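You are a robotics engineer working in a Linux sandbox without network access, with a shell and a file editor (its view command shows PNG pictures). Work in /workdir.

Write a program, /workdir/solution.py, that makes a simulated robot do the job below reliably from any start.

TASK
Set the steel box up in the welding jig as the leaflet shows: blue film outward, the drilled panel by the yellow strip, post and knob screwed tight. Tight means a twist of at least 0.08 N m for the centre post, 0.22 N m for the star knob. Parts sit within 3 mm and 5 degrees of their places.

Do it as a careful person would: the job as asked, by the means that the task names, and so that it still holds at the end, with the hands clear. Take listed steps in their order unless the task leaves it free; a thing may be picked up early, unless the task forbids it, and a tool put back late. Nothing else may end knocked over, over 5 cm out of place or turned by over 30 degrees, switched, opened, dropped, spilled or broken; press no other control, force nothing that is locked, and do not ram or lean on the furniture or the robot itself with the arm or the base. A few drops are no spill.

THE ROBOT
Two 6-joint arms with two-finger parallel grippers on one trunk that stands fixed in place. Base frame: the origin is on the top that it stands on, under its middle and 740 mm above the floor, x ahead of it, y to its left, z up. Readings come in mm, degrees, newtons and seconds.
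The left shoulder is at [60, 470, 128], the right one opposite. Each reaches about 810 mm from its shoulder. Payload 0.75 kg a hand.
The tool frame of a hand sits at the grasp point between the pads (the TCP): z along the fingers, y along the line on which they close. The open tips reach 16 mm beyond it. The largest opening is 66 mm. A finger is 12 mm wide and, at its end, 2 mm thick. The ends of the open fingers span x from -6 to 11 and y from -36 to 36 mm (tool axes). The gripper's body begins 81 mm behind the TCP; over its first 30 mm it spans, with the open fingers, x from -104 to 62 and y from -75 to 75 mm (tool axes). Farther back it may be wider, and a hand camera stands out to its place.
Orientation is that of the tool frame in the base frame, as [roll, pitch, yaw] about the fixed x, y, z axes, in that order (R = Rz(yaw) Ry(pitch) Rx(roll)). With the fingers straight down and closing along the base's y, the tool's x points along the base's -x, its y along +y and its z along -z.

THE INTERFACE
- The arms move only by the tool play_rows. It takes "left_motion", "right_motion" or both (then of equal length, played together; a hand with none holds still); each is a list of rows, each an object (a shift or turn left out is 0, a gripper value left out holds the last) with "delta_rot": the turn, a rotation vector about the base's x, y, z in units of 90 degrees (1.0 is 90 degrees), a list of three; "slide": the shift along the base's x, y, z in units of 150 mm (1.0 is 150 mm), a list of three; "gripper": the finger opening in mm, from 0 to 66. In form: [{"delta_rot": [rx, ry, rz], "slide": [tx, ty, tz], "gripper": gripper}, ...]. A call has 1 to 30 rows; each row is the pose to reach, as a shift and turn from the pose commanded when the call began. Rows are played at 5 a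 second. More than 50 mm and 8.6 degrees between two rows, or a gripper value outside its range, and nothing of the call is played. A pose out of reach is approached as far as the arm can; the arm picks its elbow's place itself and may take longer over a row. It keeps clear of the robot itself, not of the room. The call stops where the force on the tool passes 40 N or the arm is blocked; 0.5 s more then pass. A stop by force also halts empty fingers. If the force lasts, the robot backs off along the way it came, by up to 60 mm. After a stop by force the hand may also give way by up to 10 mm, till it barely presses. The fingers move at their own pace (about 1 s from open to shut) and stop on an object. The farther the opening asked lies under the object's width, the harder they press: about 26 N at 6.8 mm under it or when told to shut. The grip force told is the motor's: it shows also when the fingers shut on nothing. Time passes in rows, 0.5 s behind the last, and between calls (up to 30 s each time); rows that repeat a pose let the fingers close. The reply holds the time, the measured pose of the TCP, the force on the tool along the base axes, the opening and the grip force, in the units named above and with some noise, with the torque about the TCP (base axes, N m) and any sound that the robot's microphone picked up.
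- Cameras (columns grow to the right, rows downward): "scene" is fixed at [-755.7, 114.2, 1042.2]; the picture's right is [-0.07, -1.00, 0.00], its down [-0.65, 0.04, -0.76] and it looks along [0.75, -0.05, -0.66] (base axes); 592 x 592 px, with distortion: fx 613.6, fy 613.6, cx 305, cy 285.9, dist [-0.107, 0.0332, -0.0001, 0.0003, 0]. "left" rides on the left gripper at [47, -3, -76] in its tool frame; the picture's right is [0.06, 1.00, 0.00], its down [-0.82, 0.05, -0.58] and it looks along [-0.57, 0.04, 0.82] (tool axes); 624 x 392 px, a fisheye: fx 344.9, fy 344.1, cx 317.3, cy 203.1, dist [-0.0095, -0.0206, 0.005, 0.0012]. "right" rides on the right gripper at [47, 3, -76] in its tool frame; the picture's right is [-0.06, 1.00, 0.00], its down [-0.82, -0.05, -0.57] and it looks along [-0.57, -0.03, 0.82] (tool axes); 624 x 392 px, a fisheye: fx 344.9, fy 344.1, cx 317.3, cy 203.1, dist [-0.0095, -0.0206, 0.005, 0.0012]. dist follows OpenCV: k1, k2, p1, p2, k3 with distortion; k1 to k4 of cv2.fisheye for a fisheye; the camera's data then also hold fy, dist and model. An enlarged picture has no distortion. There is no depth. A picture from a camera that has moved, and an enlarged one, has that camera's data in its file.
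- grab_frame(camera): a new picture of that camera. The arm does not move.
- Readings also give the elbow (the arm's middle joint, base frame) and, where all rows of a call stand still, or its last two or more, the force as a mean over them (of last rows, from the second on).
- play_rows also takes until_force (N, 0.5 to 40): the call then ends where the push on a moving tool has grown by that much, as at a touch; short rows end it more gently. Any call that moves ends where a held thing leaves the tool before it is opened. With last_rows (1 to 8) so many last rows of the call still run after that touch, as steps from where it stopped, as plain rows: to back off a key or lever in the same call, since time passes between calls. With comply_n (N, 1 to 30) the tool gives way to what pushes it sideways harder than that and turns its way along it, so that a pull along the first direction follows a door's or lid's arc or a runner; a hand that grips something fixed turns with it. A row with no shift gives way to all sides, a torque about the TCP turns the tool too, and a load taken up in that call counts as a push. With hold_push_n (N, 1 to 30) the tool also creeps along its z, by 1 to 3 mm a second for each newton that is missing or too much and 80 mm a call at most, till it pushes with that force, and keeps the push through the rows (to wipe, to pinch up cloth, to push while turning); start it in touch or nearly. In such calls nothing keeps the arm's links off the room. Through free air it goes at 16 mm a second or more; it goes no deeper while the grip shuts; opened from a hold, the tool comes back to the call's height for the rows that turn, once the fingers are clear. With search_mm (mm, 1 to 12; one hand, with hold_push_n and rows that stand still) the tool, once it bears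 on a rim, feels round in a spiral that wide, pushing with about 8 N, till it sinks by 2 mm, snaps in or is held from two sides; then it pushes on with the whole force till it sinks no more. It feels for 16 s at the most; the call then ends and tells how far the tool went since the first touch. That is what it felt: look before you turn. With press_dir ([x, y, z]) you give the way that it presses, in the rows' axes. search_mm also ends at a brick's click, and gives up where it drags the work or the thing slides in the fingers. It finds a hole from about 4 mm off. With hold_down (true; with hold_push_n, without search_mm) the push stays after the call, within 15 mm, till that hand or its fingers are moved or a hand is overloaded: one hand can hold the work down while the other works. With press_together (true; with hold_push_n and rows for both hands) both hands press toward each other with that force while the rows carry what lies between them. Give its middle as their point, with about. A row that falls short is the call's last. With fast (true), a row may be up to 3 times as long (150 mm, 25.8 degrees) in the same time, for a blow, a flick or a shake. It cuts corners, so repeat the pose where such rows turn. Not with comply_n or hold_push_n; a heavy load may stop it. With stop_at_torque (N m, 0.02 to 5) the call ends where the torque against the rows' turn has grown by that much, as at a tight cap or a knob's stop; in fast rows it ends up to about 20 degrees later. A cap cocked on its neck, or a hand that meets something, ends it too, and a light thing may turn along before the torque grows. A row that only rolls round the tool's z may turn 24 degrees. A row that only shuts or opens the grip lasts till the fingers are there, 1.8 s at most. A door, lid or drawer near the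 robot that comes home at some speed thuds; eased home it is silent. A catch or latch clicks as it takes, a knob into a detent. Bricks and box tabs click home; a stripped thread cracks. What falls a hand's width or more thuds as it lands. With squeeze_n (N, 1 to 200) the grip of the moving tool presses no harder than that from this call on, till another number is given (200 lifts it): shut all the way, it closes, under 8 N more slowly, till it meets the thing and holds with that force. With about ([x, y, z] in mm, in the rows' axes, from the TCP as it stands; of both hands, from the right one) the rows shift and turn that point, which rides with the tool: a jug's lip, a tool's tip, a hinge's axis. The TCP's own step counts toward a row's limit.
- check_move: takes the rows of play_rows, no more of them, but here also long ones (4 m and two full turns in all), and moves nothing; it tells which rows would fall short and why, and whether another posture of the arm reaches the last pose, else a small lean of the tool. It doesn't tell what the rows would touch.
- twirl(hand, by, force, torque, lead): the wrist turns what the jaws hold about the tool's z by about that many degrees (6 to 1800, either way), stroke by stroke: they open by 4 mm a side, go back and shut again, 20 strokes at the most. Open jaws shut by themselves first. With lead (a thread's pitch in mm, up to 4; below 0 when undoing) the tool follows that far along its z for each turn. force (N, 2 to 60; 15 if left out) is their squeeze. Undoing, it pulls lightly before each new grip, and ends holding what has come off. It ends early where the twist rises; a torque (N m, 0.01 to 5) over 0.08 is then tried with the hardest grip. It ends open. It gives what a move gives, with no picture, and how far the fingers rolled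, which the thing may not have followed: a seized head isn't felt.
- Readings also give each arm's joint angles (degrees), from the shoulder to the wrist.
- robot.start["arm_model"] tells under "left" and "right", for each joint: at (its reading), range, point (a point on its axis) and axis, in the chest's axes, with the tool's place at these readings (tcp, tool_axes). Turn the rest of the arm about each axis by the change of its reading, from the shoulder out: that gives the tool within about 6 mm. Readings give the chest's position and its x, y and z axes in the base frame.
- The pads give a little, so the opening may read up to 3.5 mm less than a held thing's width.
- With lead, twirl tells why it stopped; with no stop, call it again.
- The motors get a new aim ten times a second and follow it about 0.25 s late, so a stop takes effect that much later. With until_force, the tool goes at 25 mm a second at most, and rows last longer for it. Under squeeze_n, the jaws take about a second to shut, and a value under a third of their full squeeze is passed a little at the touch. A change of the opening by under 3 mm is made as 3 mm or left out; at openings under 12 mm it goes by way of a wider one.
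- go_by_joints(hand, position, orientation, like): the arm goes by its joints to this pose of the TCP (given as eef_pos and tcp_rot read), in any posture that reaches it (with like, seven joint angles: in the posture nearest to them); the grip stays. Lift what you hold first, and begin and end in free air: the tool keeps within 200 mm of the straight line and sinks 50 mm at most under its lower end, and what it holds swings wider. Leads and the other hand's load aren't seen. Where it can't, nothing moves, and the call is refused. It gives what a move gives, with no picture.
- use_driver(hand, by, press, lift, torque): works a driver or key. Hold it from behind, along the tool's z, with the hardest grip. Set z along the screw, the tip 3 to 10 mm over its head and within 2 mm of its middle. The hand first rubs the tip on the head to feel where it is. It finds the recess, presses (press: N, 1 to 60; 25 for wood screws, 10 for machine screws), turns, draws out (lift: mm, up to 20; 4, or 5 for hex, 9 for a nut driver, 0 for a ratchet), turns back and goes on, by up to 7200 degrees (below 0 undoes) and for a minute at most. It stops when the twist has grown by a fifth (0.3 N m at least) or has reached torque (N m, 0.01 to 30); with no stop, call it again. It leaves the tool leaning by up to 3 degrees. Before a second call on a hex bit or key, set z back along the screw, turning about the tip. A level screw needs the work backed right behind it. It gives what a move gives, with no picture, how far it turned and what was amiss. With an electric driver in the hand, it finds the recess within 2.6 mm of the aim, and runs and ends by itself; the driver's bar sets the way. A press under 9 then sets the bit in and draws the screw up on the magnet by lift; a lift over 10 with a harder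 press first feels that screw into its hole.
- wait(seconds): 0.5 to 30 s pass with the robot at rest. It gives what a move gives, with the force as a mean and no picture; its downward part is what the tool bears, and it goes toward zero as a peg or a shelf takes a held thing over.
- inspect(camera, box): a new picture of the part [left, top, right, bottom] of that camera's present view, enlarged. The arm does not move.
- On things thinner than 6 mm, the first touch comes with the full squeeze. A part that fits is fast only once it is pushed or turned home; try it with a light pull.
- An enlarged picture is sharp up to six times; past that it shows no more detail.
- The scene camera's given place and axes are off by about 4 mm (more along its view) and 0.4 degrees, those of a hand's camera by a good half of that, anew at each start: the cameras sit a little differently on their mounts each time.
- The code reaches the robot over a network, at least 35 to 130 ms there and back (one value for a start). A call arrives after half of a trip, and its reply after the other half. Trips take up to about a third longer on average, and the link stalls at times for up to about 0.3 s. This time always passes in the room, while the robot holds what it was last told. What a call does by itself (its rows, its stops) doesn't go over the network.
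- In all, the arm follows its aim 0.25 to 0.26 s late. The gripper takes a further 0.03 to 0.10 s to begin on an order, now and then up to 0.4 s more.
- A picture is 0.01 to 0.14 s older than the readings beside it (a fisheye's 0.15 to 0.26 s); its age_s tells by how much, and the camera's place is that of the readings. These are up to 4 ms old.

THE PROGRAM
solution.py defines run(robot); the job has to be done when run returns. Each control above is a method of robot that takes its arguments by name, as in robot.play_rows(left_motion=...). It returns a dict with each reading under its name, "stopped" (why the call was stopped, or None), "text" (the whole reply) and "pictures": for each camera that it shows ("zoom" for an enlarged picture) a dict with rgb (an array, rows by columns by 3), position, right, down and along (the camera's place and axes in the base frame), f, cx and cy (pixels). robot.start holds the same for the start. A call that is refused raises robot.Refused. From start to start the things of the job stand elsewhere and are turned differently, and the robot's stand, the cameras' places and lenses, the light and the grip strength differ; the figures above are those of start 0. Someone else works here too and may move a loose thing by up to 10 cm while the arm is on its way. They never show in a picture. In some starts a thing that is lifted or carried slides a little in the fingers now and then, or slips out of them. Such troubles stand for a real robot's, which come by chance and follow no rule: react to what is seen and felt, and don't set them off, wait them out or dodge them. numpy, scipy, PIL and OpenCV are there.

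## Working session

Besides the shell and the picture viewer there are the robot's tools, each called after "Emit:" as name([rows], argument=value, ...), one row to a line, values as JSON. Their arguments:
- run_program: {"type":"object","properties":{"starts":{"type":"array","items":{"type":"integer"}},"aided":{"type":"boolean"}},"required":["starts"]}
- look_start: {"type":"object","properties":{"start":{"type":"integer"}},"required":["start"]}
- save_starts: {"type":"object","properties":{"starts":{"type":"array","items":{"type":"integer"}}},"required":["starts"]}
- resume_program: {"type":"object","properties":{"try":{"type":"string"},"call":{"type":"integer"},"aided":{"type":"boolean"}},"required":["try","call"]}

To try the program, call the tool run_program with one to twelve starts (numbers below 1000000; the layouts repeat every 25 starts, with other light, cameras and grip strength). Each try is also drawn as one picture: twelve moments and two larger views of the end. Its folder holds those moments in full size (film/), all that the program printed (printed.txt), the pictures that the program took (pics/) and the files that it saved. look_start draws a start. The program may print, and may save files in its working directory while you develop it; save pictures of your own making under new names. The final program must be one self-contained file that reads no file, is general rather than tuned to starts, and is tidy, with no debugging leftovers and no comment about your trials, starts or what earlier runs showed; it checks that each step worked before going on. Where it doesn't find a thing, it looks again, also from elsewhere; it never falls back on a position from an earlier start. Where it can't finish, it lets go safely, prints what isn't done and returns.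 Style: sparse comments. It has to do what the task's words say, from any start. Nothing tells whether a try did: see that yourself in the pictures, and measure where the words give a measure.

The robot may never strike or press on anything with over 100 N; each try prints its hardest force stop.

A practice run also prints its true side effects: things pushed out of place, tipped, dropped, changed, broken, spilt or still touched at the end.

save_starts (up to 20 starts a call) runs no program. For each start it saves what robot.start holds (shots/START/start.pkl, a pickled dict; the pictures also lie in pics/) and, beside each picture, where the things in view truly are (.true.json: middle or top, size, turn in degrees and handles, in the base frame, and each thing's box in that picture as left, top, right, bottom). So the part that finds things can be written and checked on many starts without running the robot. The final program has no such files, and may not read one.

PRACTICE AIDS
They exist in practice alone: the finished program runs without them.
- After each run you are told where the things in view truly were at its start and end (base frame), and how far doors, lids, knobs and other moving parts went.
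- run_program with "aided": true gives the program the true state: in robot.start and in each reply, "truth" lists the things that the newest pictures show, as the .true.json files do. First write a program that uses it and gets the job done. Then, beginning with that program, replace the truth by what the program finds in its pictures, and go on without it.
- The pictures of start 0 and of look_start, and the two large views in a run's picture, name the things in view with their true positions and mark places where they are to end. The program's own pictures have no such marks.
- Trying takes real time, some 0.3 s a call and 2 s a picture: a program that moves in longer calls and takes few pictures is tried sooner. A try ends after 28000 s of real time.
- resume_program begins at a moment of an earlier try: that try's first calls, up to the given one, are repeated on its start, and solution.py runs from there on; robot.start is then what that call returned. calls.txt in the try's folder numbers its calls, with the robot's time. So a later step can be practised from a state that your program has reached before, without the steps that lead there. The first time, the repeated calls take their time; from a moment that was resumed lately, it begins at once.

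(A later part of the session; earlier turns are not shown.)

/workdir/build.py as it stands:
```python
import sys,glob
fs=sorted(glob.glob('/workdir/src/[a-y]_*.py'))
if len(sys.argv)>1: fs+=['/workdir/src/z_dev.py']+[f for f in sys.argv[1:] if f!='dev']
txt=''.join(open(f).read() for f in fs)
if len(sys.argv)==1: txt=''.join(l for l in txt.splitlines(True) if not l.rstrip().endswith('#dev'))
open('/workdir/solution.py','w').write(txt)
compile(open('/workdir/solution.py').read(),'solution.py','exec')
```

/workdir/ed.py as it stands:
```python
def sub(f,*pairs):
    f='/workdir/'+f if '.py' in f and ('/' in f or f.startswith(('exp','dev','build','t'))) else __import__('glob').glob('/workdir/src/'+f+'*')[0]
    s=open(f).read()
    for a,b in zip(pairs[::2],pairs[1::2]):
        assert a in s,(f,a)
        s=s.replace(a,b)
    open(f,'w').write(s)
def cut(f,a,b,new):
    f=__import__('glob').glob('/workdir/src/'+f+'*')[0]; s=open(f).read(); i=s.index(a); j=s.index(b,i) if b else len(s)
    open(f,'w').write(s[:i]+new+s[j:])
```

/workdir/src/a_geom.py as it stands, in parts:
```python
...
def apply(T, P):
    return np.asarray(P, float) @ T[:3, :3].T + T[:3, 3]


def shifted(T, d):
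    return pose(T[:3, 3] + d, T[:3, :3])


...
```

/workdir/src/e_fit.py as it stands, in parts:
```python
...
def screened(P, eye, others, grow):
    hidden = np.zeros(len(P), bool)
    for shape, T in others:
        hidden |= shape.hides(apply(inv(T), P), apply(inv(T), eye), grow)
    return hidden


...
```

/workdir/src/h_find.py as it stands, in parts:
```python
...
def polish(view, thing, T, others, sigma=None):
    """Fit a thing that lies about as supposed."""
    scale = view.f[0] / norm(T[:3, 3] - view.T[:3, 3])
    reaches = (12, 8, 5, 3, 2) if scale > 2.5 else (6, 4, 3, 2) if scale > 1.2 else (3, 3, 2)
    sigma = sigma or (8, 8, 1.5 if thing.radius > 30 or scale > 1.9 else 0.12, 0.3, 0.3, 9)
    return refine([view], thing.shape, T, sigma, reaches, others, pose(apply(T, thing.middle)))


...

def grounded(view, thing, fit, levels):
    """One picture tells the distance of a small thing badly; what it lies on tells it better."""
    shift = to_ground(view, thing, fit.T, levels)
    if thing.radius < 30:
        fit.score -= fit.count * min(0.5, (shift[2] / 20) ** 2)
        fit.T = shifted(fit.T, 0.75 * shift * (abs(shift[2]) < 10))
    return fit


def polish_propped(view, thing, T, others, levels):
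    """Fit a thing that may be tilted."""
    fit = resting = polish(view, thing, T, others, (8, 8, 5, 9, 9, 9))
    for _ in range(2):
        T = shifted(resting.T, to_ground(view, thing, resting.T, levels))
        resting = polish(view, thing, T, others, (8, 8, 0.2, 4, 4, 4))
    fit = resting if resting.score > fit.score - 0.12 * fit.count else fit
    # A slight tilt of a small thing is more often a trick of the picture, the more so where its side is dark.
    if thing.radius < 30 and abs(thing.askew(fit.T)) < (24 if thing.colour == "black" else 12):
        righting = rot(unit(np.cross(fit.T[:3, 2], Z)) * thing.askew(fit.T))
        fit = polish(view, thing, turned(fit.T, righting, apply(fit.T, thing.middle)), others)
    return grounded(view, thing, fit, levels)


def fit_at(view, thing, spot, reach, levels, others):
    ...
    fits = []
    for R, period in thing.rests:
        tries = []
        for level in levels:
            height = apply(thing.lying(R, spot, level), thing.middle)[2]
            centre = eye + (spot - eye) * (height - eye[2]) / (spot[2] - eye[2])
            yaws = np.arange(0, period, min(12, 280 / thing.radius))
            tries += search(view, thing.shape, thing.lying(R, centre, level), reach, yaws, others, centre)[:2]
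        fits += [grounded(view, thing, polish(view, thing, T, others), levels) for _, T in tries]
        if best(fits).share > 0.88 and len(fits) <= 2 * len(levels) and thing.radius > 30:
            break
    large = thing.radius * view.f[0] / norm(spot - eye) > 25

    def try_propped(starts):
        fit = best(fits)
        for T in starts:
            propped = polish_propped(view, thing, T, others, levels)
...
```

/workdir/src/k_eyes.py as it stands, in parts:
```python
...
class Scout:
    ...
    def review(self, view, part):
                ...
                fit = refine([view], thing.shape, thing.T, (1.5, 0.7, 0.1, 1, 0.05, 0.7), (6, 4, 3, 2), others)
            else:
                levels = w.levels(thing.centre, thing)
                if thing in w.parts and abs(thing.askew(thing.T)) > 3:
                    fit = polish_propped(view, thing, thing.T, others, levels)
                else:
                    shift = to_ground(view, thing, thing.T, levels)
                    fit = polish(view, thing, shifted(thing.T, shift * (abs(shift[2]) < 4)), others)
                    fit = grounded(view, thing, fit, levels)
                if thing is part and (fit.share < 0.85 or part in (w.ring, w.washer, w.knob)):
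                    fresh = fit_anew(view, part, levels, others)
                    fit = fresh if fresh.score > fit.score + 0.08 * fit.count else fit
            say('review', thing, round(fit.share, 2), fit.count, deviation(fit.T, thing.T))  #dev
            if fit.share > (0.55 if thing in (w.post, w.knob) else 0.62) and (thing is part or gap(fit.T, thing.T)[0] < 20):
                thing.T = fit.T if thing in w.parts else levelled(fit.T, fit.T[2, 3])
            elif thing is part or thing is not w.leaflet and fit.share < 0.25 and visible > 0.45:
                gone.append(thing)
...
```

```bash
cd /workdir; cat src/i_world.py; cat src/d_things.py | sed -n '1,110p'; cat sv.py; python3 sv.py 040_start21 "[28,29,30,42]" "size=600,cols=2"
```

```text
def loft(sections, step):
    """Points on the skin of a body given as rectangles (z, x0, x1, y0, y1), with its first end."""
    points = []
    for a, b in zip(sections, sections[1:]):
        for z, x0, x1, y0, y1 in np.linspace(a, b, 1 + math.ceil(abs(a[0] - b[0]) / step)):
            x, y = np.meshgrid(np.linspace(x0, x1, 1 + math.ceil((x1 - x0) / step)),
                               np.linspace(y0, y1, 1 + math.ceil((y1 - y0) / step)))
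            skin = np.ones(x.shape, bool)
            skin[1:-1, 1:-1] = not points
            points.append(np.stack([x[skin], y[skin], 0 * x[skin] + z], 1))
    return np.vstack(points)


def with_radius(P, r):
    return np.hstack([P, np.full((len(P), 1), r)])


FINGER = np.vstack([loft([(16, -3, 7.2, 0, 2), (-2, -9, 13, 1.5, 10)], 4.5),
                    loft([(-7, -11, 15, 2, 12.5), (-38, -22, 26, 4, 27), (-66, -20, 22, 5, 27)], 9)])
PALM = np.vstack([loft([(-73, -27, 27, -78, 78), (-105, -30, 30, -78, 78)], 10),
                  loft([(-115, -30, 30, -30, 30), (-170, -35, 35, -35, 35)], 18),
                  loft([(-81, -104, -55, -24, 24), (-135, -104, -55, -24, 24)], 12),
                  loft([(-105, -45, -35, -15, 15), (-135, -45, -35, -15, 15)], 10),
                  loft([(-71, 48, 55, -12, 12), (-83, 39, 63, -12, 12), (-98, 30, 52, -12, 12)], 8)])
CORNERS = PALM[ConvexHull(PALM).vertices]
NIMBLE = 5.0


@functools.lru_cache(64)
def hand_points(opening, give=0.0):
    """Balls that make up the hand; the fingers may come nearer to things than the rest."""
    finger = FINGER + Y * opening / 2
    return np.vstack([with_radius(np.vstack([finger, finger * (1, -1, 1)]), -NIMBLE), with_radius(PALM, -give)])


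class World:
    """What is known to stand on the table."""

    def __init__(self, shoulder):
        self.shoulder = shoulder
        trunk, feet, (x, y) = Shape(), Shape(), shoulder[:2]
        trunk.drums += [(0, 0, 50, 0, 110), (0, 0, 28, 0, 1100)]
        feet.drums += [(x, side * y, r, 0, height) for side in (1, -1) for r, height in ((105, 25), (62, 150))]
        self.trunk, self.feet = Thing("trunk", trunk, T=np.eye(4)), Thing("feet", feet, T=np.eye(4))
        self.jig, self.leaflet = Thing("jig", make_jig()), Thing("leaflet", make_leaflet())
        self.rack, self.board = Thing("panel rack", make_rack()), Thing("peg board", make_board(), "tan")
        self.post, self.cover, self.knob = new_post(), new_cover(), new_knob()
        self.ring = new_disc("purge ring", "ochre", 0.1, 21, 10.45, 14)
        self.washer = new_disc("washer", "white", 0.02, 15, 5.85, 10)
        self.blocks = [new_block() for _ in range(4)]
        self.drilled, self.plain = new_panel("drilled panel", 75, True), new_panel("long panel", 75)
        self.short = [new_panel("short panel", 50) for _ in range(2)]
        self.panels = [self.drilled, self.plain] + self.short
        self.parts = [self.post, self.ring, *self.blocks, *self.panels, self.cover, self.washer, self.knob]
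        self.ground = [vec(x, y), vec(x, -y)]

    def known(self, *skip):
        things = [self.trunk, self.jig, self.leaflet, self.rack, self.board] + self.parts
        return [t for t in things if t.T is not None and t not in skip]

    def stack(self, base):
        """The jig or the rack, with the parts in it."""
        return [base] + [p for p in self.parts if p.base is base]

    def group(self, base):
        return Group([(t.shape, inv(base.T) @ t.T) for t in self.stack(base)])

    def move(self, base, T):
        D = T @ inv(base.T)
        for thing in self.stack(base):
            thing.T = D @ thing.T

    def rebase(self, T):
        """Change over to the frame in which the jig has this pose; each arm reckons in one of its own."""
        D = T @ inv(self.jig.T)
        for thing in [self.trunk, self.jig, self.leaflet, self.rack, self.board] + self.parts:
            thing.T, thing.last = (None if U is None else D @ U for U in (thing.T, thing.last))

    def lose(self, thing):
        thing.last, thing.T, thing.base, thing.relaid = thing.T, None, None, False

    def free_slots(self):
        taken = [apply(inv(self.rack.T), p.centre)[0] for p in self.stack(self.rack)[1:]]
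        return [pose((x, 0, 10), rz(90)) for x in RACK_SLOTS if all(abs(x - t) > 20 for t in taken)]

    def obstacles(self, *skip):
        return Obstacles(self.known(*skip), self.feet)

    def surroundings(self, part):
        """Everything, with the table at the height at which a part is seen to lie on it."""
        low = part.lowest(part.T)
        return Obstacles(self.known(), self.feet, low * (abs(low) < 2.5))

    def screens(self, *skip):
        return [(t.shape, t.T) for t in self.known(*skip) + [self.feet]]

    def tops(self, thing):
        """What a thing may come to lie on, with the heights."""
        tops = [(self.board, 12.0), (self.jig, FEET + PLATE)] + [(self.cover, FEET + PLATE + 77)] * bool(self.cover.base)
        return [(base, top) for base, top in tops if base.T is not None and base is not thing]

    def levels(self, spot, thing):
        """The heights of what a thing near this spot may lie on."""
        levels = [0.0]
        for base, top in self.tops(thing):
            beyond = (np.abs(apply(inv(base.T), spot)) - base.skin.max(0))[:2].max()
            levels = levels * int(beyond > -25) + [top] * int(beyond < 15)
        return levels

    def bare_spots(self, part):
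        """Places with room between things that were seen on the table, the handiest first."""
        table, obstacles = cv2.convexHull(np.float32(self.ground)), self.obstacles(part)
        options, spots = [], []
        for distance, bearing in itertools.product(range(270, 601, 30), range(-82, 41, 4)):
            spot = self.shoulder * (1, 1, 0) + rz(bearing) @ X * distance
            room = obstacles.distance(vec(*spot[:2], 15, 0.7 * part.radius)[None], table=False, limit=110)
            if room > 12 and cv2.pointPolygonTest(table, (float(spot[0]), float(spot[1])), True) > 0:
                options.append((abs(distance - 390) / 5 + max(0, -45 - bearing) - room, spot))
        for _, spot in sorted(options, key=lambda o: o[0]):
            spots += [spot] * all(norm(spot - other) > 80 for other in spots)
        return spots


class Obstacles:
    def __init__(self, things, feet, table=0.0):
        self.table = table
        frames, halves, rounds = [], [], []
        for thing in things + [feet]:
            for T, half, is_round in thing.shape.solids:
                frames.append(thing.T @ T)
                halves.append(half)
                rounds.append(is_round)
        frames = np.array(frames)
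        self.R, self.centre, self.half, self.round = frames[:, :3, :3], frames[:, :3, 3], np.array(halves), np.array(rounds)
        self.extent = (np.abs(self.R) @ self.half[..., None])[..., 0]
        self.foreign = np.arange(len(frames)) < len(frames) - len(feet.shape.drums)

    def distance(self, balls, table=True, among=True, limit=40.0):
        """The least gap between the balls and anything else, up to a limit."""
        P, r = balls[:, :3], balls[:, 3]
        least = min(limit, float((P[:, 2] - r).min()) - self.table) if table else limit
        reach = self.extent + limit + r.max()
        near = ((self.centre - reach < P.max(0)) & (self.centre + reach > P.min(0))).all(1) & among
        for k in np.flatnonzero(near):
            close = (np.abs(P - self.centre[k]) < reach[k]).all(1)
            if close.any():
                Q = np.abs((P[close] - self.centre[k]) @ self.R[k])
                if self.round[k]:
                    Q = np.stack([np.hypot(Q[:, 0], Q[:, 1]), 0 * Q[:, 0], Q[:, 2]], 1)
                Q -= self.half[k]
                d = np.linalg.norm(np.maximum(Q, 0), axis=1) + np.minimum(Q.max(1), 0)
                least = min(least, float((d - r[close]).min()))
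        return least

    def around(self, T, balls, **options):
        return self.distance(np.hstack([apply(T, balls[:, :3]), balls[:, 3:]]), **options)

    def around_arm(self, q, shoulder):
        points = chain(q, shoulder)[0]
        links = [with_radius(np.linspace(points[1], points[2], 9)[2:], 42),
                 with_radius(np.linspace(points[2], points[3], 9), 48)]
        return self.distance(np.vstack(links), among=self.foreign)


def raised(T, height, shoulder):
    """The pose at least so high, drawn in where the arm is too short for it."""
    T = shifted(T, Z * max(0.0, height - T[2, 3]))
    w = T[:3, 3] - HAND * T[:3, 2] - shoulder
    room = math.sqrt(max(585 ** 2 - w[2] ** 2, 0))
    return shifted(T, -unit(w * (1, 1, 0)) * max(0.0, norm(w[:2]) - room))


def route(arm, obstacles, start, end, balls, margin=14.0):
    """Corners in joint space of a free way between two postures, or None. It also keeps over any low stray thing."""
    def clearance(q):
        T = arm.model.tool(q, arm.load)
        return vec(obstacles.around(T, balls), obstacles.around_arm(q, arm.shoulder), apply(T, balls[:, :3])[:, 2].min() - 28)

    def passable(a, b):
        n = math.ceil(max(np.abs(b - a) * (0.55, 0.55, 0.45, 0.25, 0.25, 0.15)))
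        first, last = clearance(a) - 1, clearance(b) - 1
        return all((clearance(a + (b - a) * s) >= np.minimum(margin, np.minimum(first + 4 * n * s, last + 4 * n * (1 - s)))).all()
                   for s in np.random.default_rng(0).permutation(np.linspace(0, 1, n + 2)[1:-1]))

    def over(q, height):
        return backward(raised(forward(q, arm.shoulder), height, arm.shoulder), arm.shoulder)

    def hub(q, height):
        middle = backward(pose(arm.shoulder * (1, 1, 0) + (320, 0, height), downward(0)), arm.shoulder)
        return vec(q[0], *middle[1:5], q[5])

    ways = [[]]
    for height in (110, 140, 175, 215, 260, 330):
        a, b = over(start, height), over(end, height)
        ways += [[b], [a], [a, b]]
    for height in (215, 260, 330):
        a, b = over(start, height), over(end, height)
        ways += [[a, hub(start, height), b], [a, hub(end, height), b], [a, hub(start, height), hub(end, height), b],
                 [hub(start, height), hub(end, height)]]
    for way in ways:
        if all(arm.slack(q) > min(1, arm.slack(start), arm.slack(end)) - 0.5 for q in way):
            corners = [start] + [q for q in way if min(norm(q - start), norm(q - end)) > 0.01] + [end]
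            if all(clearance(q).min() >= margin for q in corners[1:-1]) and all(map(passable, corners, corners[1:])):
                return corners[1:]
    return None


ANY_WAY = range(0, 360, 15)
UPRIGHT, ON_SIDE, ON_END, OVERTURNED = np.eye(3), rot(X * 90), rot(Y * 90), rot(X * 180)


class Thing:
    """Rests are the ways a thing can lie, the handiest first, each with the turn after which it looks the same again."""

    def __init__(self, name, shape, colour=None, rests=((UPRIGHT, 180),), T=None):
        self.name, self.shape, self.colour, self.rests, self.T = name, shape, colour, rests, T
        self.base, self.last, self.relaid, self.not_at = None, None, False, []
        self.skin = shape.skin(6.0)
        self.middle = (self.skin.min(0) + self.skin.max(0)) / 2
        self.radius = float(np.linalg.norm(self.skin - self.middle, axis=1).max())

    @property
    def centre(self):
        return apply(self.T, self.middle)

    def askew(self, T):
        """By how much its axis leans more than in the nearest rest."""
        return min((angle(T[:3, 2], Z) - angle(R[:, 2], Z) for R, _ in self.rests), key=abs)

    def lowest(self, T):
        return float(apply(T, self.skin)[:, 2].min())

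    def lying(self, R, place, level=0.0):
        """The pose with these axes in which the thing touches a level, with its middle over a place."""
        return pose((*(place[:2] - (R @ self.middle)[:2]), level - (self.skin @ R[2]).min()), R)


Grip = collections.namedtuple("Grip", "G coming width play cost")


class Handle:
    """Two faces to pinch, with the tips so deep past their middle. The cost says how much less sure than others the hold is.
    Fingers that come askew turn the part as they shut."""

    def __init__(self, middle, across, width, depth, cost=0.0, flips=(1,), skew=0 * Z):
        self.middle, self.across, self.depth, self.flips = vec(*middle), across, depth, flips
        self.width, self.cost, self.skew = width, cost, skew

    def grips(self, step):
        """Holds from all directions square to the closing line; G is the tool's pose in the part's frame."""
        turns = Rotation.from_rotvec(np.outer(np.arange(0, 360, step), self.across), degrees=True).as_matrix()
        ahead = X if self.across[2] else Z
        for flip in self.flips:
            for R in turns @ np.stack([np.cross(flip * self.across, ahead), flip * self.across, ahead], 1):
                G = pose(self.middle - R @ (PAD, 0, TIPS - self.depth), R)
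                yield Grip(G, turned(G, rot(self.skew), self.middle), self.width, 2.5 + norm(self.skew) / 2, self.cost)


class Part(Thing):
    def __init__(self, name, shape, colour, mass, handles, rests, period=360):
        super().__init__(name, shape, colour, rests)
        self.mass, self.handles, self.period = mass, handles, period

    def spins(self, step=15):
        """The turns about its axis that leave it the same."""
        return np.array([pose(R=rz(a)) for a in range(0, 360, max(step, self.period))])

    @property
    def rest(self):
        """The number of the rest that is most like its pose."""
        return int(np.argmin([min(angle((self.T @ S)[2, :3], R[2]) for S in self.spins()) for R, _ in self.rests]))

    def grips(self, manner):
        return [grip for handle in self.handles if handle.cost < manner.worst for grip in handle.grips(manner.step)]


def new_post():
    handles = [Handle((0, 0, 56), Y, 16, 9), Handle((0, 0, 50), Y, 16, 3.5, 1)]
    return Part("centre post", make_post(), "grey", 0.13, handles, [(UPRIGHT, 1), (ON_END, 360)], 1)


def new_disc(name, colour, mass, outer, mouth, height):
    handles = [Handle((0, 0, height / 2 + 1 + rise), Y, 2 * outer, 4, 0.3 * rise) for rise in range(4)]
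    handles += [Handle((0, 0, height - rise), Y, 2 * outer, 3, 3) for rise in (1, 2.5)]
    return Part(name, make_disc(outer, mouth, height), colour, mass, handles, [(UPRIGHT, 1)], 1)


def new_block():
    both = (1, -1)
    handles = [Handle((0, -11.5, 19.5), Y, 18, 6, 0, both), Handle((0, -11.5, 22), Y, 18, 6, 0.5, both),
               Handle((0, -6, 12), X, 56, 7, 1.5, both), Handle((0, -11.5, 17), X, 56, 7, 1.5, both),
               Handle((0, -8, 6), X, 56, 4, 1.9, both), Handle((0, 0, 5), Y, 41, 3, 1.9, both)]
    handles += [Handle((x, -11.5, 22), Y, 18, 6, 2 + abs(x) / 15 + abs(skew) / 8, both, Z * skew)
                for x in (0, -15, 15) for skew in (0, -12, 12, -24, 24)]
    rests = [UPRIGHT, ON_SIDE, ON_END, ON_END.T, OVERTURNED, rot(X * -142)]
    return Part("slotted block", make_block(), "red", 0.09, handles, [(R, 360) for R in rests])


def new_panel(name, half, drilled=False):
    handles = [Handle((x, 0, 63), Y, 2, 8, abs(x) / 20, (1, -1)) for x in (0, -20, 20)]
    return Part(name, make_panel(half, drilled), "blue", half * 0.0022, handles, [(ON_SIDE, 180)])


def new_cover():
    handles = [Handle((0, 0, 19.5 + rise), rz(a) @ Y, 24, 7, cost) for a in ANY_WAY for rise, cost in ((0, 0), (3, 0.5), (5, 2))]
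    return Part("cover", make_cover(), "grey", 0.36, handles, [(UPRIGHT, 180)], 180)


def new_knob():
    handles = [Handle((0, 0, 17.5), X, 40, 6), Handle((0, 0, 17.5), Y, 33.5, 6, 1), Handle((0, 0, 15.5), X, 40, 3, 1)]
    handles += [Handle((0, 0, 17.5), X, 40, 5, 1 + abs(skew) / 8, skew=Y * skew) for skew in (-12, 12, -24, 24, -36, 36)]
    handles += [Handle((0, 0, 3 - abs(skew) / 9), X, 19, 2.5, 2.2 + abs(skew) / 12, skew=Y * skew) for skew in range(-18, 19, 6)]
    handles += [Handle((0, 0, 12), Z, 23.7, 5, 3 + abs(skew) / 8, (1, -1), Y * skew) for skew in (0, -15, 15, -30, 30)]
    rests = [(UPRIGHT, 60), (rot(X * 55.5), 360), (ON_SIDE, 360), (OVERTURNED, 60)]
    return Part("star knob", make_knob(), "black", 0.04, handles, rests, 60)
from dev import *
kw=eval('dict('+(sys.argv[3] if len(sys.argv)>3 else '')+')')
showviews(sys.argv[1],eval(sys.argv[2]),**kw)
```

View /tmp/a.png

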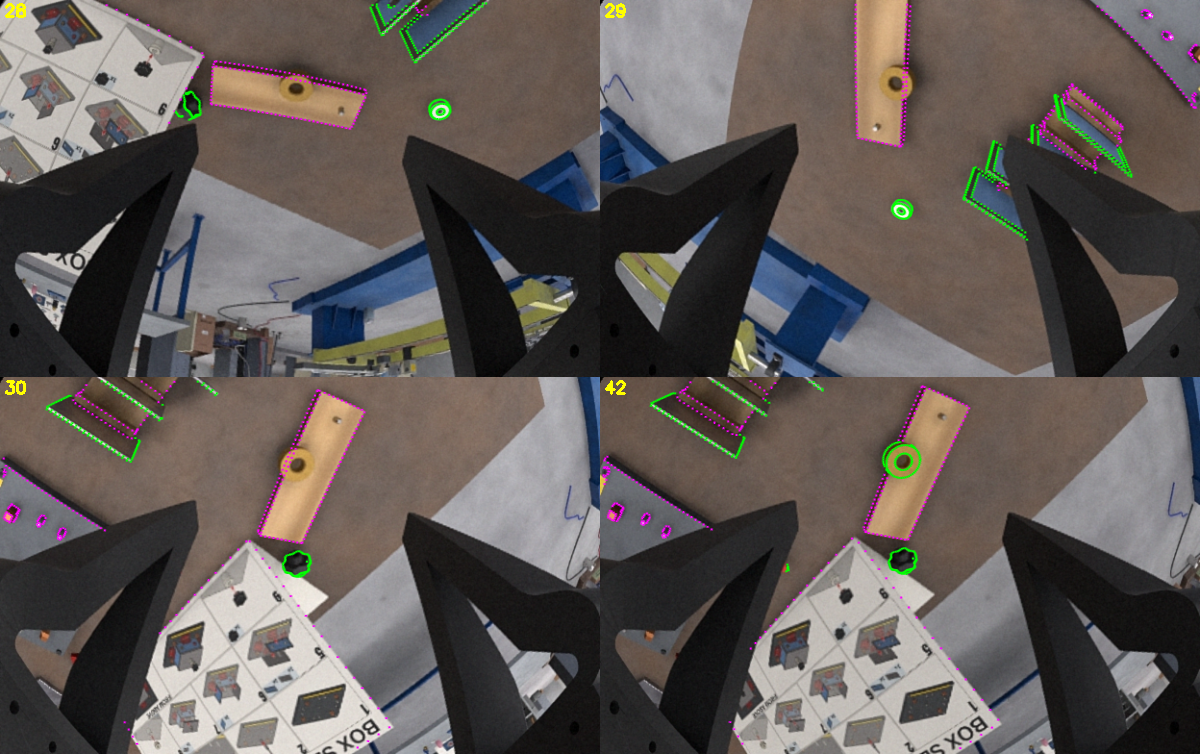

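```bash
cd /workdir; cat src/c_shape.py; cat src/f_calib.py
```

```text
def radial(radii):
    a = np.arange(len(radii)) * 2 * np.pi / len(radii)
    return radii[:, None] * np.stack([np.cos(a), np.sin(a)], 1)


class Shape:
    """Sampled edges and solid pieces of a part, in its own frame."""

    def __init__(self, step=2.5, is_round=False):
        self.step, self.round = step, is_round
        self.edges = np.zeros((0, 13))
        self.walls, self.boxes, self.slabs, self.drums = [], [], [], []

    def add(self, P, along, n1, n2, hollow):
        cols = [np.broadcast_to(v, P.shape) for v in (P, along, n1, n2)]
        self.edges = np.vstack([self.edges, np.hstack(cols + [np.full((len(P), 1), hollow)])])

    def line(self, a, b, n1, n2=None, hollow=False):
        a, b = vec(*a), vec(*b)
        n = max(1, round(norm(b - a) / self.step))
        self.add(a + np.outer((np.arange(n) + 0.5) / n, b - a), unit(b - a), n1, n1 if n2 is None else n2, hollow)

    def circle(self, c, r, face=Z, side=0, hollow=False):
        n = max(10, round(2 * np.pi * r / self.step))
        u = X if abs(face[0]) < 0.5 else Y
        a = np.arange(n) * 2 * np.pi / n
        out = np.outer(np.cos(a), u) + np.outer(np.sin(a), np.cross(face, u))
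        self.add(vec(*c) + r * out, np.cross(face, out), face, out * side if side else face, hollow)

    def loop(self, outline, level, axes=(X, Y, Z)):
        """A figure drawn on a face."""
        P = np.array(outline, float) @ np.array(axes[:2]) + axes[2] * level
        for a, b in zip(P, np.roll(P, -1, 0)):
            self.line(a, b, axes[2])

    def prism(self, outline, lo, hi, axes=(X, Y, Z), ends=(True, True)):
        """An anticlockwise outline drawn out along the third axis."""
        P = np.array(outline, float) @ np.array(axes[:2])
        w = axes[2]
        sides = unit(np.roll(P, -1, 0) - P)
        normals = np.cross(sides, w)
        for i, p in enumerate(P):
            bend = np.cross(sides[i - 1], sides[i]) @ w
            if abs(bend) > 0.5:
                self.line(p + w * lo, p + w * hi, normals[i - 1], normals[i], bend < 0)
            for level, n, wanted in zip((lo, hi), (-w, w), ends):
                if wanted:
                    self.line(p + w * level, P[(i + 1) % len(P)] + w * level, n, normals[i])

    def box(self, lo, hi, foot=True):
        self.prism([(lo[0], lo[1]), (hi[0], lo[1]), (hi[0], hi[1]), (lo[0], hi[1])], lo[2], hi[2], ends=(foot, True))
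        self.boxes.append((vec(*lo), vec(*hi)))

    def rod(self, x, y, r, lo, hi, ends=(True, True)):
        self.walls.append((radial(np.full(48, r)) + (x, y), lo, hi))
        self.drums.append((x, y, r, lo, hi))
        for level, n, wanted in zip((lo, hi), (-Z, Z), ends):
            if wanted:
                self.circle((x, y, level), r, n, 1)

    def solids(self):
        """Each solid piece's pose, half sizes and whether it is round."""
        return ([(pose((lo + hi) / 2), (hi - lo) / 2, False) for lo, hi in self.boxes]
                + [(T, half, False) for T, half in self.slabs]
                + [(pose((x, y, (lo + hi) / 2)), vec(r, r, (hi - lo) / 2), True) for x, y, r, lo, hi in self.drums])

    def bounds(self):
        """A ball round the solid pieces."""
        centre = np.mean([T[:3, 3] for T, _, _ in self.solids] or [0 * Z], 0)
        return centre, max([norm(T[:3, 3] - centre) + norm(half) for T, half, _ in self.solids], default=0)

    def skin(self, step):
        """Points on the faces of the solid pieces."""
        points = []
        for T, half, is_round in self.solids:
            grid = np.stack(np.meshgrid(*[np.linspace(-1, 1, 1 + math.ceil(2 * h / step)) for h in half]), -1)
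            P = grid[np.abs(grid).max(-1) > 0.999]
            if is_round:
                P[:, :2] = unit(P[:, :2]) * np.abs(P[:, :2]).max(1, keepdims=True)
            points.append(apply(T, P * half))
        return np.vstack(points)

    def hides(self, P, eye, grow=-0.25):
        """Which of the points the solid pieces hide from the eye."""
        hidden = np.zeros(len(P), bool)
        centre, radius = self.bounds
        if not (np.linalg.norm(np.cross(unit(P - eye), centre - eye), axis=1) < radius + 2 * grow).any():
            return hidden
        for T, half, is_round in self.solids:
            Q, D, half = (P - T[:3, 3]) @ T[:3, :3], (eye - P) @ T[:3, :3], half + grow
            D[np.abs(D) < 1e-6] = 1e-6
            a, b = (-half - Q) / D, (half - Q) / D
            if is_round:
                flat = (D[:, :2] ** 2).sum(1)
                mid = -(Q * D)[:, :2].sum(1) / flat
                span = np.sqrt(np.maximum(mid ** 2 - ((Q[:, :2] ** 2).sum(1) - half[0] ** 2) / flat, 0))
                a[:, :2], b[:, :2] = (mid - span)[:, None], (mid + span)[:, None]
            hidden |= np.maximum(np.minimum(a, b).max(1), 0) < np.minimum(np.maximum(a, b).min(1), 1)
        return hidden

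    def seen_from(self, eye):
        """Visible edge points and their directions."""
        E = self.edges
        to_eye = unit(eye - E[:, :3])
        a, b = (to_eye * E[:, 6:9]).sum(1), (to_eye * E[:, 9:12]).sum(1)
        keep = np.where(E[:, 12] > 0, np.minimum(a, b) > 0.1, np.maximum(a, b) > 0.03)
        P, D = [E[keep, :3]], [E[keep, 3:6]]
        for ring, lo, hi in self.walls:
            ahead = np.roll(ring, -1, 0)
            along, to_eye = ahead - np.roll(ring, 1, 0), eye[:2] - ring
            facing = along[:, 0] * to_eye[:, 1] - along[:, 1] * to_eye[:, 0]
            after = np.roll(facing, -1)
            n = max(1, round((hi - lo) / self.step))
            for k in np.flatnonzero(facing * after < 0):
                p = ring[k] + (ahead[k] - ring[k]) * facing[k] / (facing[k] - after[k])
                P.append(vec(*p, lo) + np.outer((np.arange(n) + 0.5) * (hi - lo) / n, Z))
                D.append(np.tile(Z, (n, 1)))
        P, D = np.vstack(P), np.vstack(D)
        keep = ~self.hides(P, eye)
        return P[keep], D[keep]


class Calibration:
    """How the true hand departs from the pose that the motors read, learned from sights of the jig."""

    SAG = vec(0, 0, 0.03, 0, 0, 0)
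    # Each joint's tilt (6 x 3), its sag (6), the tool's shift (3), the camera's tilt (3), the jig's x, y and yaw.
    SPREAD = vec(.3, .4, .3, .2, .4, .2, .2, .5, .2, .3, .3, 3.5, .3, 3.5, .3, .3, .3, 3.5,
                 .01, .03, .05, .35, .35, .01, 1.3, 1, 1.5, .25, .25, .25, 30, 30, 6)
    FLOOR = np.diag(vec(.15, .15, .2, .06, .06, .05) ** 2)

    def __init__(self, shoulder):
        self.shoulder = shoulder
        self.x = np.zeros(len(self.SPREAD))
        self.mount = np.zeros(3)
        self.origin = np.eye(4)
        self.sights = []

    @property
    def ready(self):
        return len(self.sights) > 3 and self.mount.any()

    def torques(self, q, load):
        points, axes, T = chain(q, self.shoulder)
        masses = ((1, 0.8, points[1] + 0.65 * (points[2] - points[1])),
                  (2, 0.75, points[2] + 0.63 * (points[3] - points[2])),
                  (5, 0.7, apply(T, (-13, 0, -118))), (5, load, apply(T, (0, 0, 20))))
        total = np.zeros(6)
        for last, kg, p in masses:
            d = p - points[:last + 1]
            total[:last + 1] += 0.00981 * kg * (d[:, 0] * axes[:last + 1, 1] - d[:, 1] * axes[:last + 1, 0])
        return total

    def frames(self, q, torques):
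        R, p, joints = np.eye(3), self.shoulder, []
        for j, a in enumerate(q + (self.SAG + self.x[18:24]) * torques):
            R = R @ rot(self.x[3 * j:3 * j + 3])
            joints.append((p, R))
            R = R @ rot(AXES[j] * a)
            p = p + R[:, 2] * LINKS[j]
        return joints, pose(p + R @ self.x[24:27], R)

    def tool(self, q, load):
        return self.frames(q, self.torques(q, load))[1]

    def joints(self, T, load):
        """The readings at which the true tool has this pose."""
        read = T
        for _ in range(3):
            q = backward(read, self.shoulder, clamp=True)
            read = forward(q, self.shoulder) @ inv(self.tool(q, load)) @ T
        return backward(read, self.shoulder)

    def camera(self, given):
        """The camera's pose in the tool's frame."""
        return turned(shifted(given, self.mount), rot(self.x[27:30]), Z * TIPS)

    def jig(self):
        return turned(shifted(self.origin, vec(*self.x[30:32], 0)), rz(self.x[32]))

    def learn(self, q, load, view, fit):
        weight = np.linalg.inv(2 * np.linalg.inv(fit.info + 1e-4 * np.eye(6)) + self.FLOOR)
        self.sights.append((q, self.torques(q, load), view.given, inv(view.T) @ fit.T, weight))
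        for _ in range(3):
            info, pull = np.diag(self.SPREAD ** -2), -self.x * self.SPREAD ** -2
            for sight in self.sights:
                miss, J = self.linearise(*sight[:4])
                weight = sight[4]
                if len(self.sights) > 8:
                    weight = weight / (1 + miss @ weight @ miss / 40)
                info += J.T @ weight @ J
                pull -= J.T @ weight @ miss
            self.x += np.linalg.solve(info, pull)

    def linearise(self, q, torques, given, seen):
        joints, tool = self.frames(q, torques)
        T, jig = tool @ self.camera(given) @ seen, self.jig()

        def spin(p, axes):
            return np.hstack([np.radians(np.cross(axes, T[:3, 3] - p)), axes])

        def slide(axes):
            return np.hstack([axes, 0 * axes])

        rows = [spin(p, R.T) for p, R in joints]
        rows += [spin(p, (R @ axis)[None]) * t for (p, R), axis, t in zip(joints, AXES, torques)]
        rows += [slide(tool[:3, :3].T), spin(apply(tool, Z * TIPS), tool[:3, :3].T),
                 -slide(np.eye(3)[:2]), -spin(jig[:3, 3], Z[None])]
        return deviation(T, jig), np.kron(np.eye(2), jig[:3, :3].T) @ np.vstack(rows).T
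```

```bash
cd /workdir; cat src/e_fit.py; cat t52.py; sed -n '450,460p;470,482p' runs/040_start24/say.txt >/dev/null; python3 sv.py 040_start24 "[100,101,102,103,104,105,111,112,113,114,115,116]" "size=420,cols=3"
```

```text
def sample(image, uv):
    flat = uv.reshape(-1, 2).astype(np.float32)
    pad = -len(flat) % 1024
    grid = np.vstack([flat, np.zeros((pad, 2), np.float32)]).reshape(-1, 1024, 2)
    out = cv2.remap(image, grid, None, cv2.INTER_LINEAR, borderMode=cv2.BORDER_REPLICATE)
    return out.reshape((-1,) + image.shape[2:])[:len(flat)].reshape(uv.shape[:-1] + image.shape[2:])


def screened(P, eye, others, grow):
    hidden = np.zeros(len(P), bool)
    for shape, T in others:
        hidden |= shape.hides(apply(inv(T), P), apply(inv(T), eye), grow)
    return hidden


class Group:
    """Shapes that keep their poses to one another."""

    round = False

    def __init__(self, members):
        self.members = members

    def seen_from(self, eye):
        points, directions = [], []
        for k, (shape, T) in enumerate(self.members):
            P, D = shape.seen_from(apply(inv(T), eye))
            P = apply(T, P)
            keep = ~screened(P, eye, self.members[:k] + self.members[k + 1:], 0.5)
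            points.append(P[keep])
            directions.append(D[keep] @ T[:3, :3].T)
        return np.vstack(points), np.vstack(directions)


def outline(view, shape, T, others=()):
    """Edge points of a shape that the picture can show: model points, pixels and their normals."""
    eye = view.T[:3, 3]
    P, D = shape.seen_from(apply(inv(T), eye))
    W = apply(T, P)
    uv = view.project(W)
    along = view.project(apply(T, P + 0.2 * D)) - uv
    keep = view.inside(uv, 3) & ((W - eye) @ view.T[:3, 2] > 5)
    keep &= np.linalg.norm(along, axis=1) > 0.04 * view.f[0] / np.linalg.norm(W - eye, axis=1)
    keep[keep] = view.past_fingers(W[keep], uv[keep])
    keep[keep] = ~screened(W[keep], eye, [*others, *view.screens], 1.2)
    along = unit(along[keep])
    return P[keep], uv[keep], np.stack([-along[:, 1], along[:, 0]], 1)


def edge_offsets(view, uv, normals, reach):
    """Up to three edges across each point: offsets in pixels and strengths."""
    t = np.arange(-reach - 1.5, reach + 1.51, 0.5)
    along = np.stack([normals[:, 1], -normals[:, 0]], 1)
    grid = uv[:, None] + t[None, :, None] * normals[:, None]
    profile = sum(sample(view.lab, grid + k * along[:, None]) for k in (-1.2, 0, 1.2)) / 3
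    g = np.linalg.norm(profile[:, 4:] - profile[:, :-4], axis=2) / 2
    a, b, c = g[:, :-2], g[:, 1:-1], g[:, 2:]
    peak = np.where((b > a) & (b >= c) & (b > 0.3 * g.max(1, keepdims=True)), b, 0)
    where = t[3:-3] + 0.25 * (a - c) / np.minimum(a - 2 * b + c, -1e-6)
    best = np.argsort(-peak, 1)[:, :3]
    return np.take_along_axis(where, best, 1), np.take_along_axis(peak, best, 1)


def nudged(T, x):
    return T @ pose(x[:3], rot(x[3:]))


def deviation(T, ref):
    D = inv(ref) @ T
    return np.concatenate([D[:3, 3], rotvec(D[:3, :3])])


class Fit:
    def __init__(self, T, share=0.0, count=0, info=None):
        self.T, self.share, self.count = T, share, count
        self.info = np.zeros((6, 6)) if info is None else info
        self.score = count * (2 - 1 / share) if share else -1e6


def refine(views, shape, T, sigma, reaches=(6, 3, 2), others=(), frame=None, prior=None):
    """Fit a shape's edges to pictures; sigma is how far it may stray, in mm and degrees of a frame on it."""
    prior = T if prior is None else prior
    F = np.eye(4) if frame is None else inv(prior) @ frame
    A = np.kron(np.eye(2), F[:3, :3].T)
    A[:3, 3:] = F[:3, :3].T @ np.radians(np.cross(np.eye(3), F[:3, 3])).T
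    stiff = A.T @ np.diag(1 / np.square(np.array(sigma, float))) @ A
    stiff[5, 5] += 1e4 * shape.round
    fit = Fit(T)
    for reach in reaches:
        found = []
        for view in views:
            P, uv, normals = outline(view, shape, T, others)
            if len(P):
                found.append((view, P, uv, normals) + edge_offsets(view, uv, normals, reach))
        if sum(len(f[1]) for f in found) < 8:
            return Fit(T)
        for width in (1.0, 0.7, 0.5, 0.4):
            width = max(1.1, width * reach)
            info, pull, good, total = np.zeros((6, 6)), np.zeros(6), 0, 0
            for view, P, uv, normals, offsets, strength in found:
                now = view.project(apply(T, P))
                slope = np.stack([((view.project(apply(T, P + 0.05 * e)) - now) * normals).sum(1) / 0.05
                                  for e in np.eye(3)], 1)
                J = np.hstack([slope, np.cross(P, slope) * np.pi / 180])
                miss = offsets - ((now - uv) * normals).sum(1)[:, None]
                trust = np.clip((strength - view.grain) / (3 * view.grain), 0, 1)
                weight = trust * np.maximum(1 - (miss / (1.5 * width)) ** 2, 0) ** 2
                pick = np.arange(len(P)), weight.argmax(1)
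                w, miss = weight[pick], miss[pick]
                info += J.T @ (J * w[:, None])
                pull += J.T @ (w * miss)
                near = max(1.1, 0.3 * view.f[0] / norm(T[:3, 3] - view.T[:3, 3]))
                good += int(((w > 0.1) & (np.abs(miss) < near)).sum())
                total += len(P)
            T = nudged(T, np.linalg.solve(info + stiff, pull - stiff @ deviation(T, prior)))
            fit = Fit(T, good / total, good, info)
    return fit


def edge_scores(view, uv, normals, blur):
    """How well the picture's edges run along the given ones; the last but one axis is averaged."""
    t = sample(view.tensor(blur), uv)
    nx, ny = normals[..., 0], normals[..., 1]
    return (t[..., 0] * (nx * nx - ny * ny) + t[..., 1] * 2 * nx * ny).mean(-1)


def best_shift(view, shape, T, reach, others=(), blur=1.5):
    """The shift in the picture at which the shape's edges match best: (score, from, to)."""
    _, uv, normals = outline(view, shape, T, others)
    if len(uv) < 8:
        return -1.0, view.c, view.c
    thin = slice(None, None, 1 + len(uv) // 250)
    steps = np.arange(-reach, reach + 0.1, blur)
    shifts = np.stack(np.meshgrid(steps, steps), -1).reshape(-1, 2)
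    scores = edge_scores(view, uv[thin] + shifts[:, None], normals[thin], blur)
    k = int(scores.argmax())
    return float(scores[k]), uv.mean(0), uv.mean(0) + shifts[k]


def search(view, shape, T, reach, yaws=(0,), others=(), about=None):
    """For each turn about the vertical, the best level shift within reach: (score, pose), best first."""
    scale = view.f[0] / norm(T[:3, 3] - view.T[:3, 3])
    blur = min((1.2, 1.8, 2.7, 4, 6), key=lambda b: abs(b - reach * scale / 14))
    steps = np.arange(-reach, reach + 0.01, blur / scale)
    shifts = np.stack(np.meshgrid(steps, steps), -1).reshape(-1, 2)
    found = []
    for yaw in yaws:
        U = turned(T, rz(yaw), about)
        P, uv, normals = outline(view, shape, U, others)
        if len(P) >= 12:
            thin = slice(None, None, 1 + len(P) // 200)
            W = apply(U, P[thin])
            slope = np.stack([view.project(W + e) - uv[thin] for e in (X, Y)])
            scores = edge_scores(view, uv[thin] + np.tensordot(shifts, slope, 1), normals[thin], blur)
            k = int(scores.argmax())
            found.append((float(scores[k]), shifted(U, vec(*shifts[k], 0))))
    return sorted(found, key=lambda f: -f[0])


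def swing(view, T, start, end):
    """The pose turned about the camera, so that one pixel goes to another."""
    a, b = view.rays(np.array([start, end])) @ view.T[:3, :3].T
    return turned(T, between(a, b), view.T[:3, 3])


def best(fits):
    return max(fits, key=lambda f: f.score, default=Fit(np.eye(4)))
from dev import *
import time,dev
ims=[]
for d in sys.argv[2:]:
    d=d.replace('_','_start'); L=loadlog(d); es=[e for e in L['log'] if e['kind']=='view']
    vs=[mkview(e) for e in es[:19] if e['tool'] is not None and e['tag']=='calib' and e['fisheye']]
    m=Calibration(vec(60,470,128)); m.x=L['x']; m.mount=L['mount']
    for v in vs: v.tool=m.tool(v.q,0); v.T=v.tool@m.camera(v.given)
    e=[e for e in es if e['tag']!='calib'][0]
    w=world_at(L,e,'before'); th=getattr(w,sys.argv[1]); th.T=None
    old=fit_at
    def fa(view,thing,spot,*a):
        f=old(view,thing,spot,*a); print(vs.index(view),spot.round(),round(f.share,2),f.count,round(coloured(view,thing,f.T,w.screens(thing)),2),f.T[:3,3].round(),round(thing.askew(f.T)))
        c=view.project(spot); r=30; box=(int(np.clip(c[0]-r,0,view.w-2*r)),int(np.clip(c[1]-r,0,view.h-2*r)),2*r,2*r); ims.append(goodbad(view,thing.shape,f.T,150,box,w.screens(thing)))
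        return f
    dev.fit_at=fa; t=time.time(); print(d,[T[:3,3].round() for T in find_things(vs,th,w)],time.time()-t); dev.fit_at=old
grid(ims,8,'/tmp/a.png')
```

View /tmp/a.png

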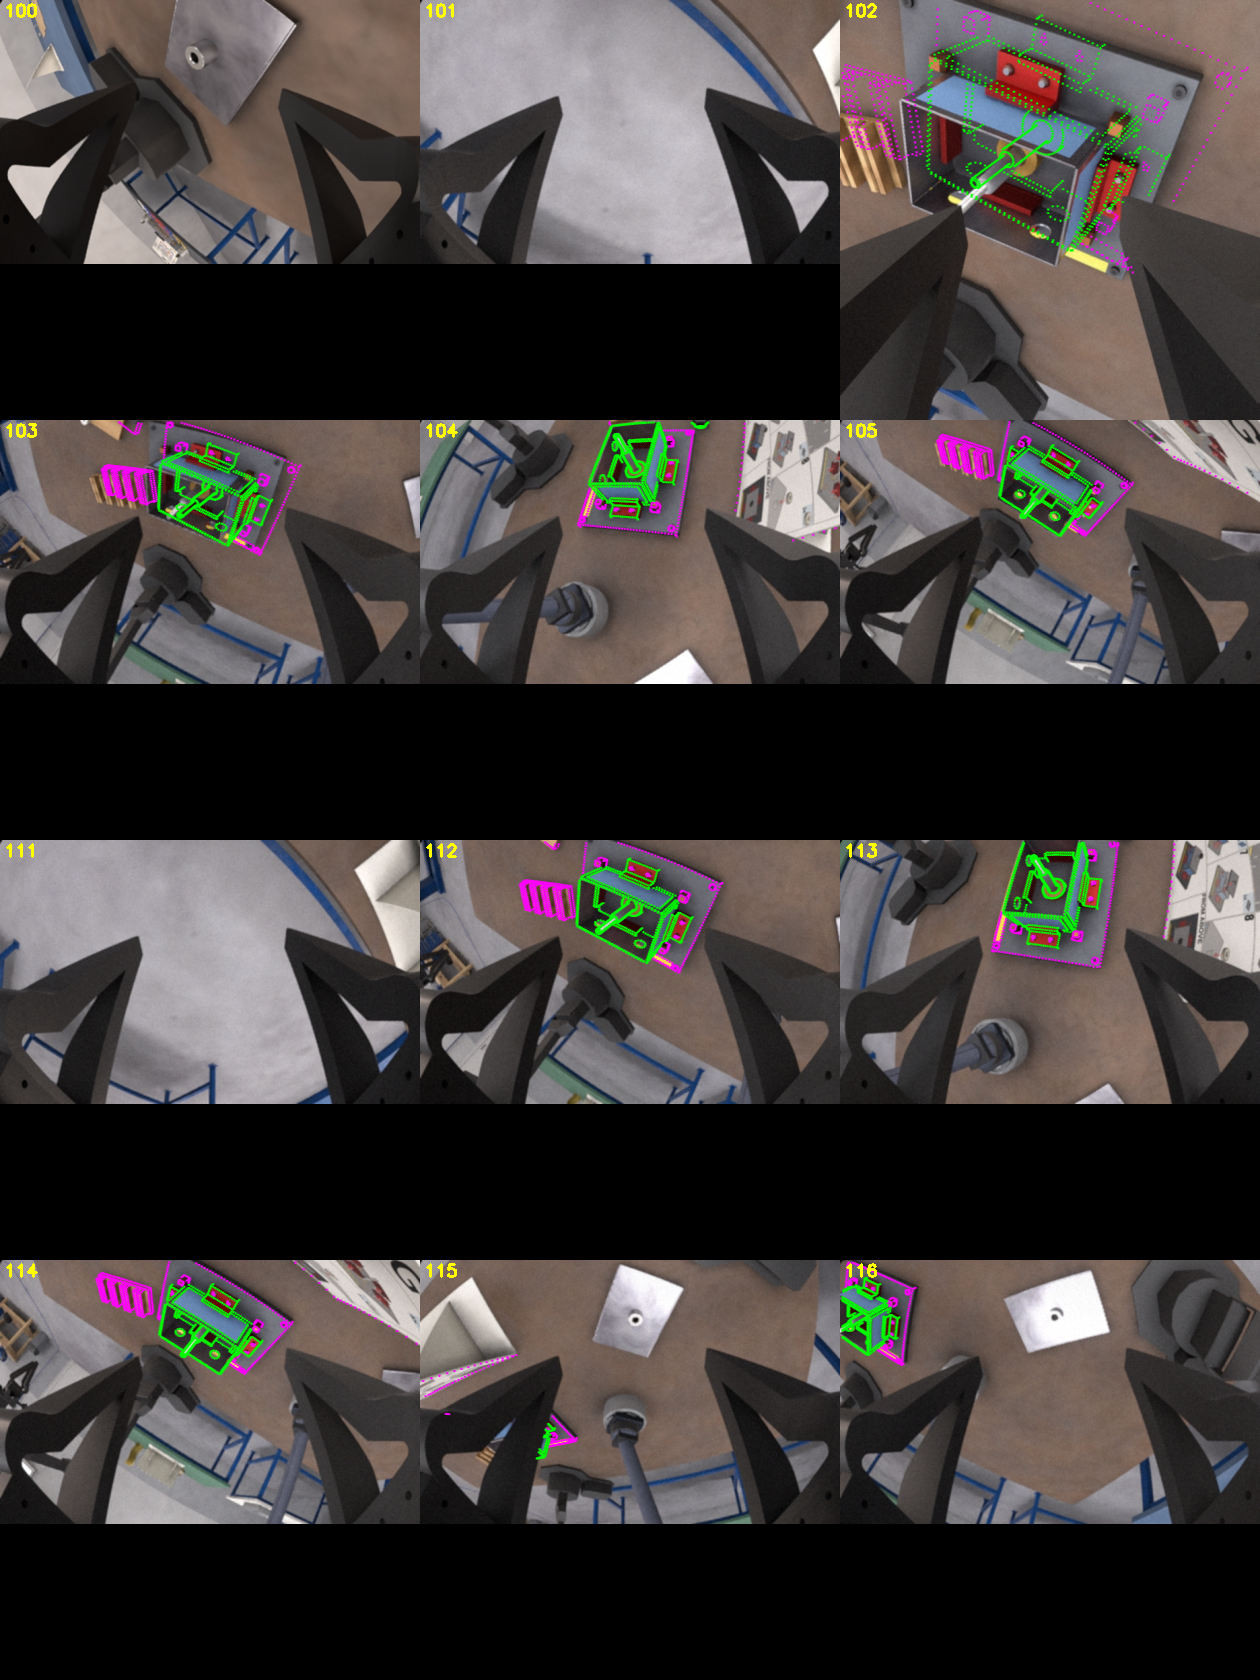

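```bash
cd /workdir; python3 - <<'E'
from ed import *
sub('f_calib','len(self.sights) > 3 and','len(self.sights) > 2 and')
sub('h_find','''def grounded(view, thing, fit, levels):''','''def grounded(view, thing, fit, levels, others):''')
sub('h_find','''        fit.T = shifted(fit.T, 0.75 * shift * (abs(shift[2]) < 10))
    return fit''','''        fit.T = shifted(fit.T, 0.75 * shift * (abs(shift[2]) < 10))
        P = apply(fit.T, thing.skin)
        fit.score -= fit.count * min(0.4, screened(P, P + 0.01, others, -2).mean())
    return fit''')
sub('h_find','''    return grounded(view, thing, fit, levels)''','''    return grounded(view, thing, fit, levels, others)''')
sub('h_find','''polish(view, thing, T, others), levels) for _, T in tries]''','''polish(view, thing, T, others), levels, others) for _, T in tries]''')
sub('k_eyes','''fit = grounded(view, thing, fit, levels)''','''fit = grounded(view, thing, fit, levels, others)''')
sub('h_find','''"""One picture tells the distance of a small thing badly; what it lies on tells it better."""''','''"""One picture tells the distance of a small thing badly; but it lies on a level, and not inside another thing."""''')
E
grep -n "grounded(" src/*.py t*.py | head; python3 build.py dev; python3 t52.py ring 040_21 040_24 040_6 037_21 030_16 030_18 028_2 2>&1 | cut -c1-200
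```

```text
src/h_find.py:122:def grounded(view, thing, fit, levels, others):
src/h_find.py:144:    return grounded(view, thing, fit, levels, others)
src/h_find.py:158:        fits += [grounded(view, thing, polish(view, thing, T, others), levels, others) for _, T in tries]
src/k_eyes.py:221:                    fit = grounded(view, thing, fit, levels, others)
11 [700. 358.   7.] 0.85 189 0.83 [691. 356.  11.] 0
040_start21 [array([691., 356.,  11.])] 0.30014920234680176
10 [737. 363.   7.] 0.78 181 0.89 [736. 364.  -1.] 0
9 [737. 364.   7.] 0.81 191 0.86 [736. 364.  -1.] 0
040_start24 [array([736., 364.,  -1.])] 0.24641108512878418
10 [733. 365.   7.] 0.81 179 0.86 [732. 366.  -1.] 0
040_start6 [array([732., 366.,  -1.])] 0.19724607467651367
11 [700. 359.   7.] 0.81 179 0.83 [690. 357.  11.] 0
037_start21 [array([690., 357.,  11.])] 0.2487778663635254
11 [511. 260.   7.] 0.86 188 0.87 [512. 259.   6.] 26
030_start16 [array([512., 259.,   6.])] 0.46429443359375
11 [683. 305.   7.] 0.75 149 0.86 [674. 306.  11.] 0
10 [683. 300.   7.] 0.74 143 0.91 [676. 306.  11.] 0
030_start18 [array([674., 306.,  11.])] 0.2610127925872803
11 [610. 302.   7.] 0.85 158 0.89 [605. 301.  11.] 0
028_start2 [array([605., 301.,  11.])] 0.21728944778442383
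```

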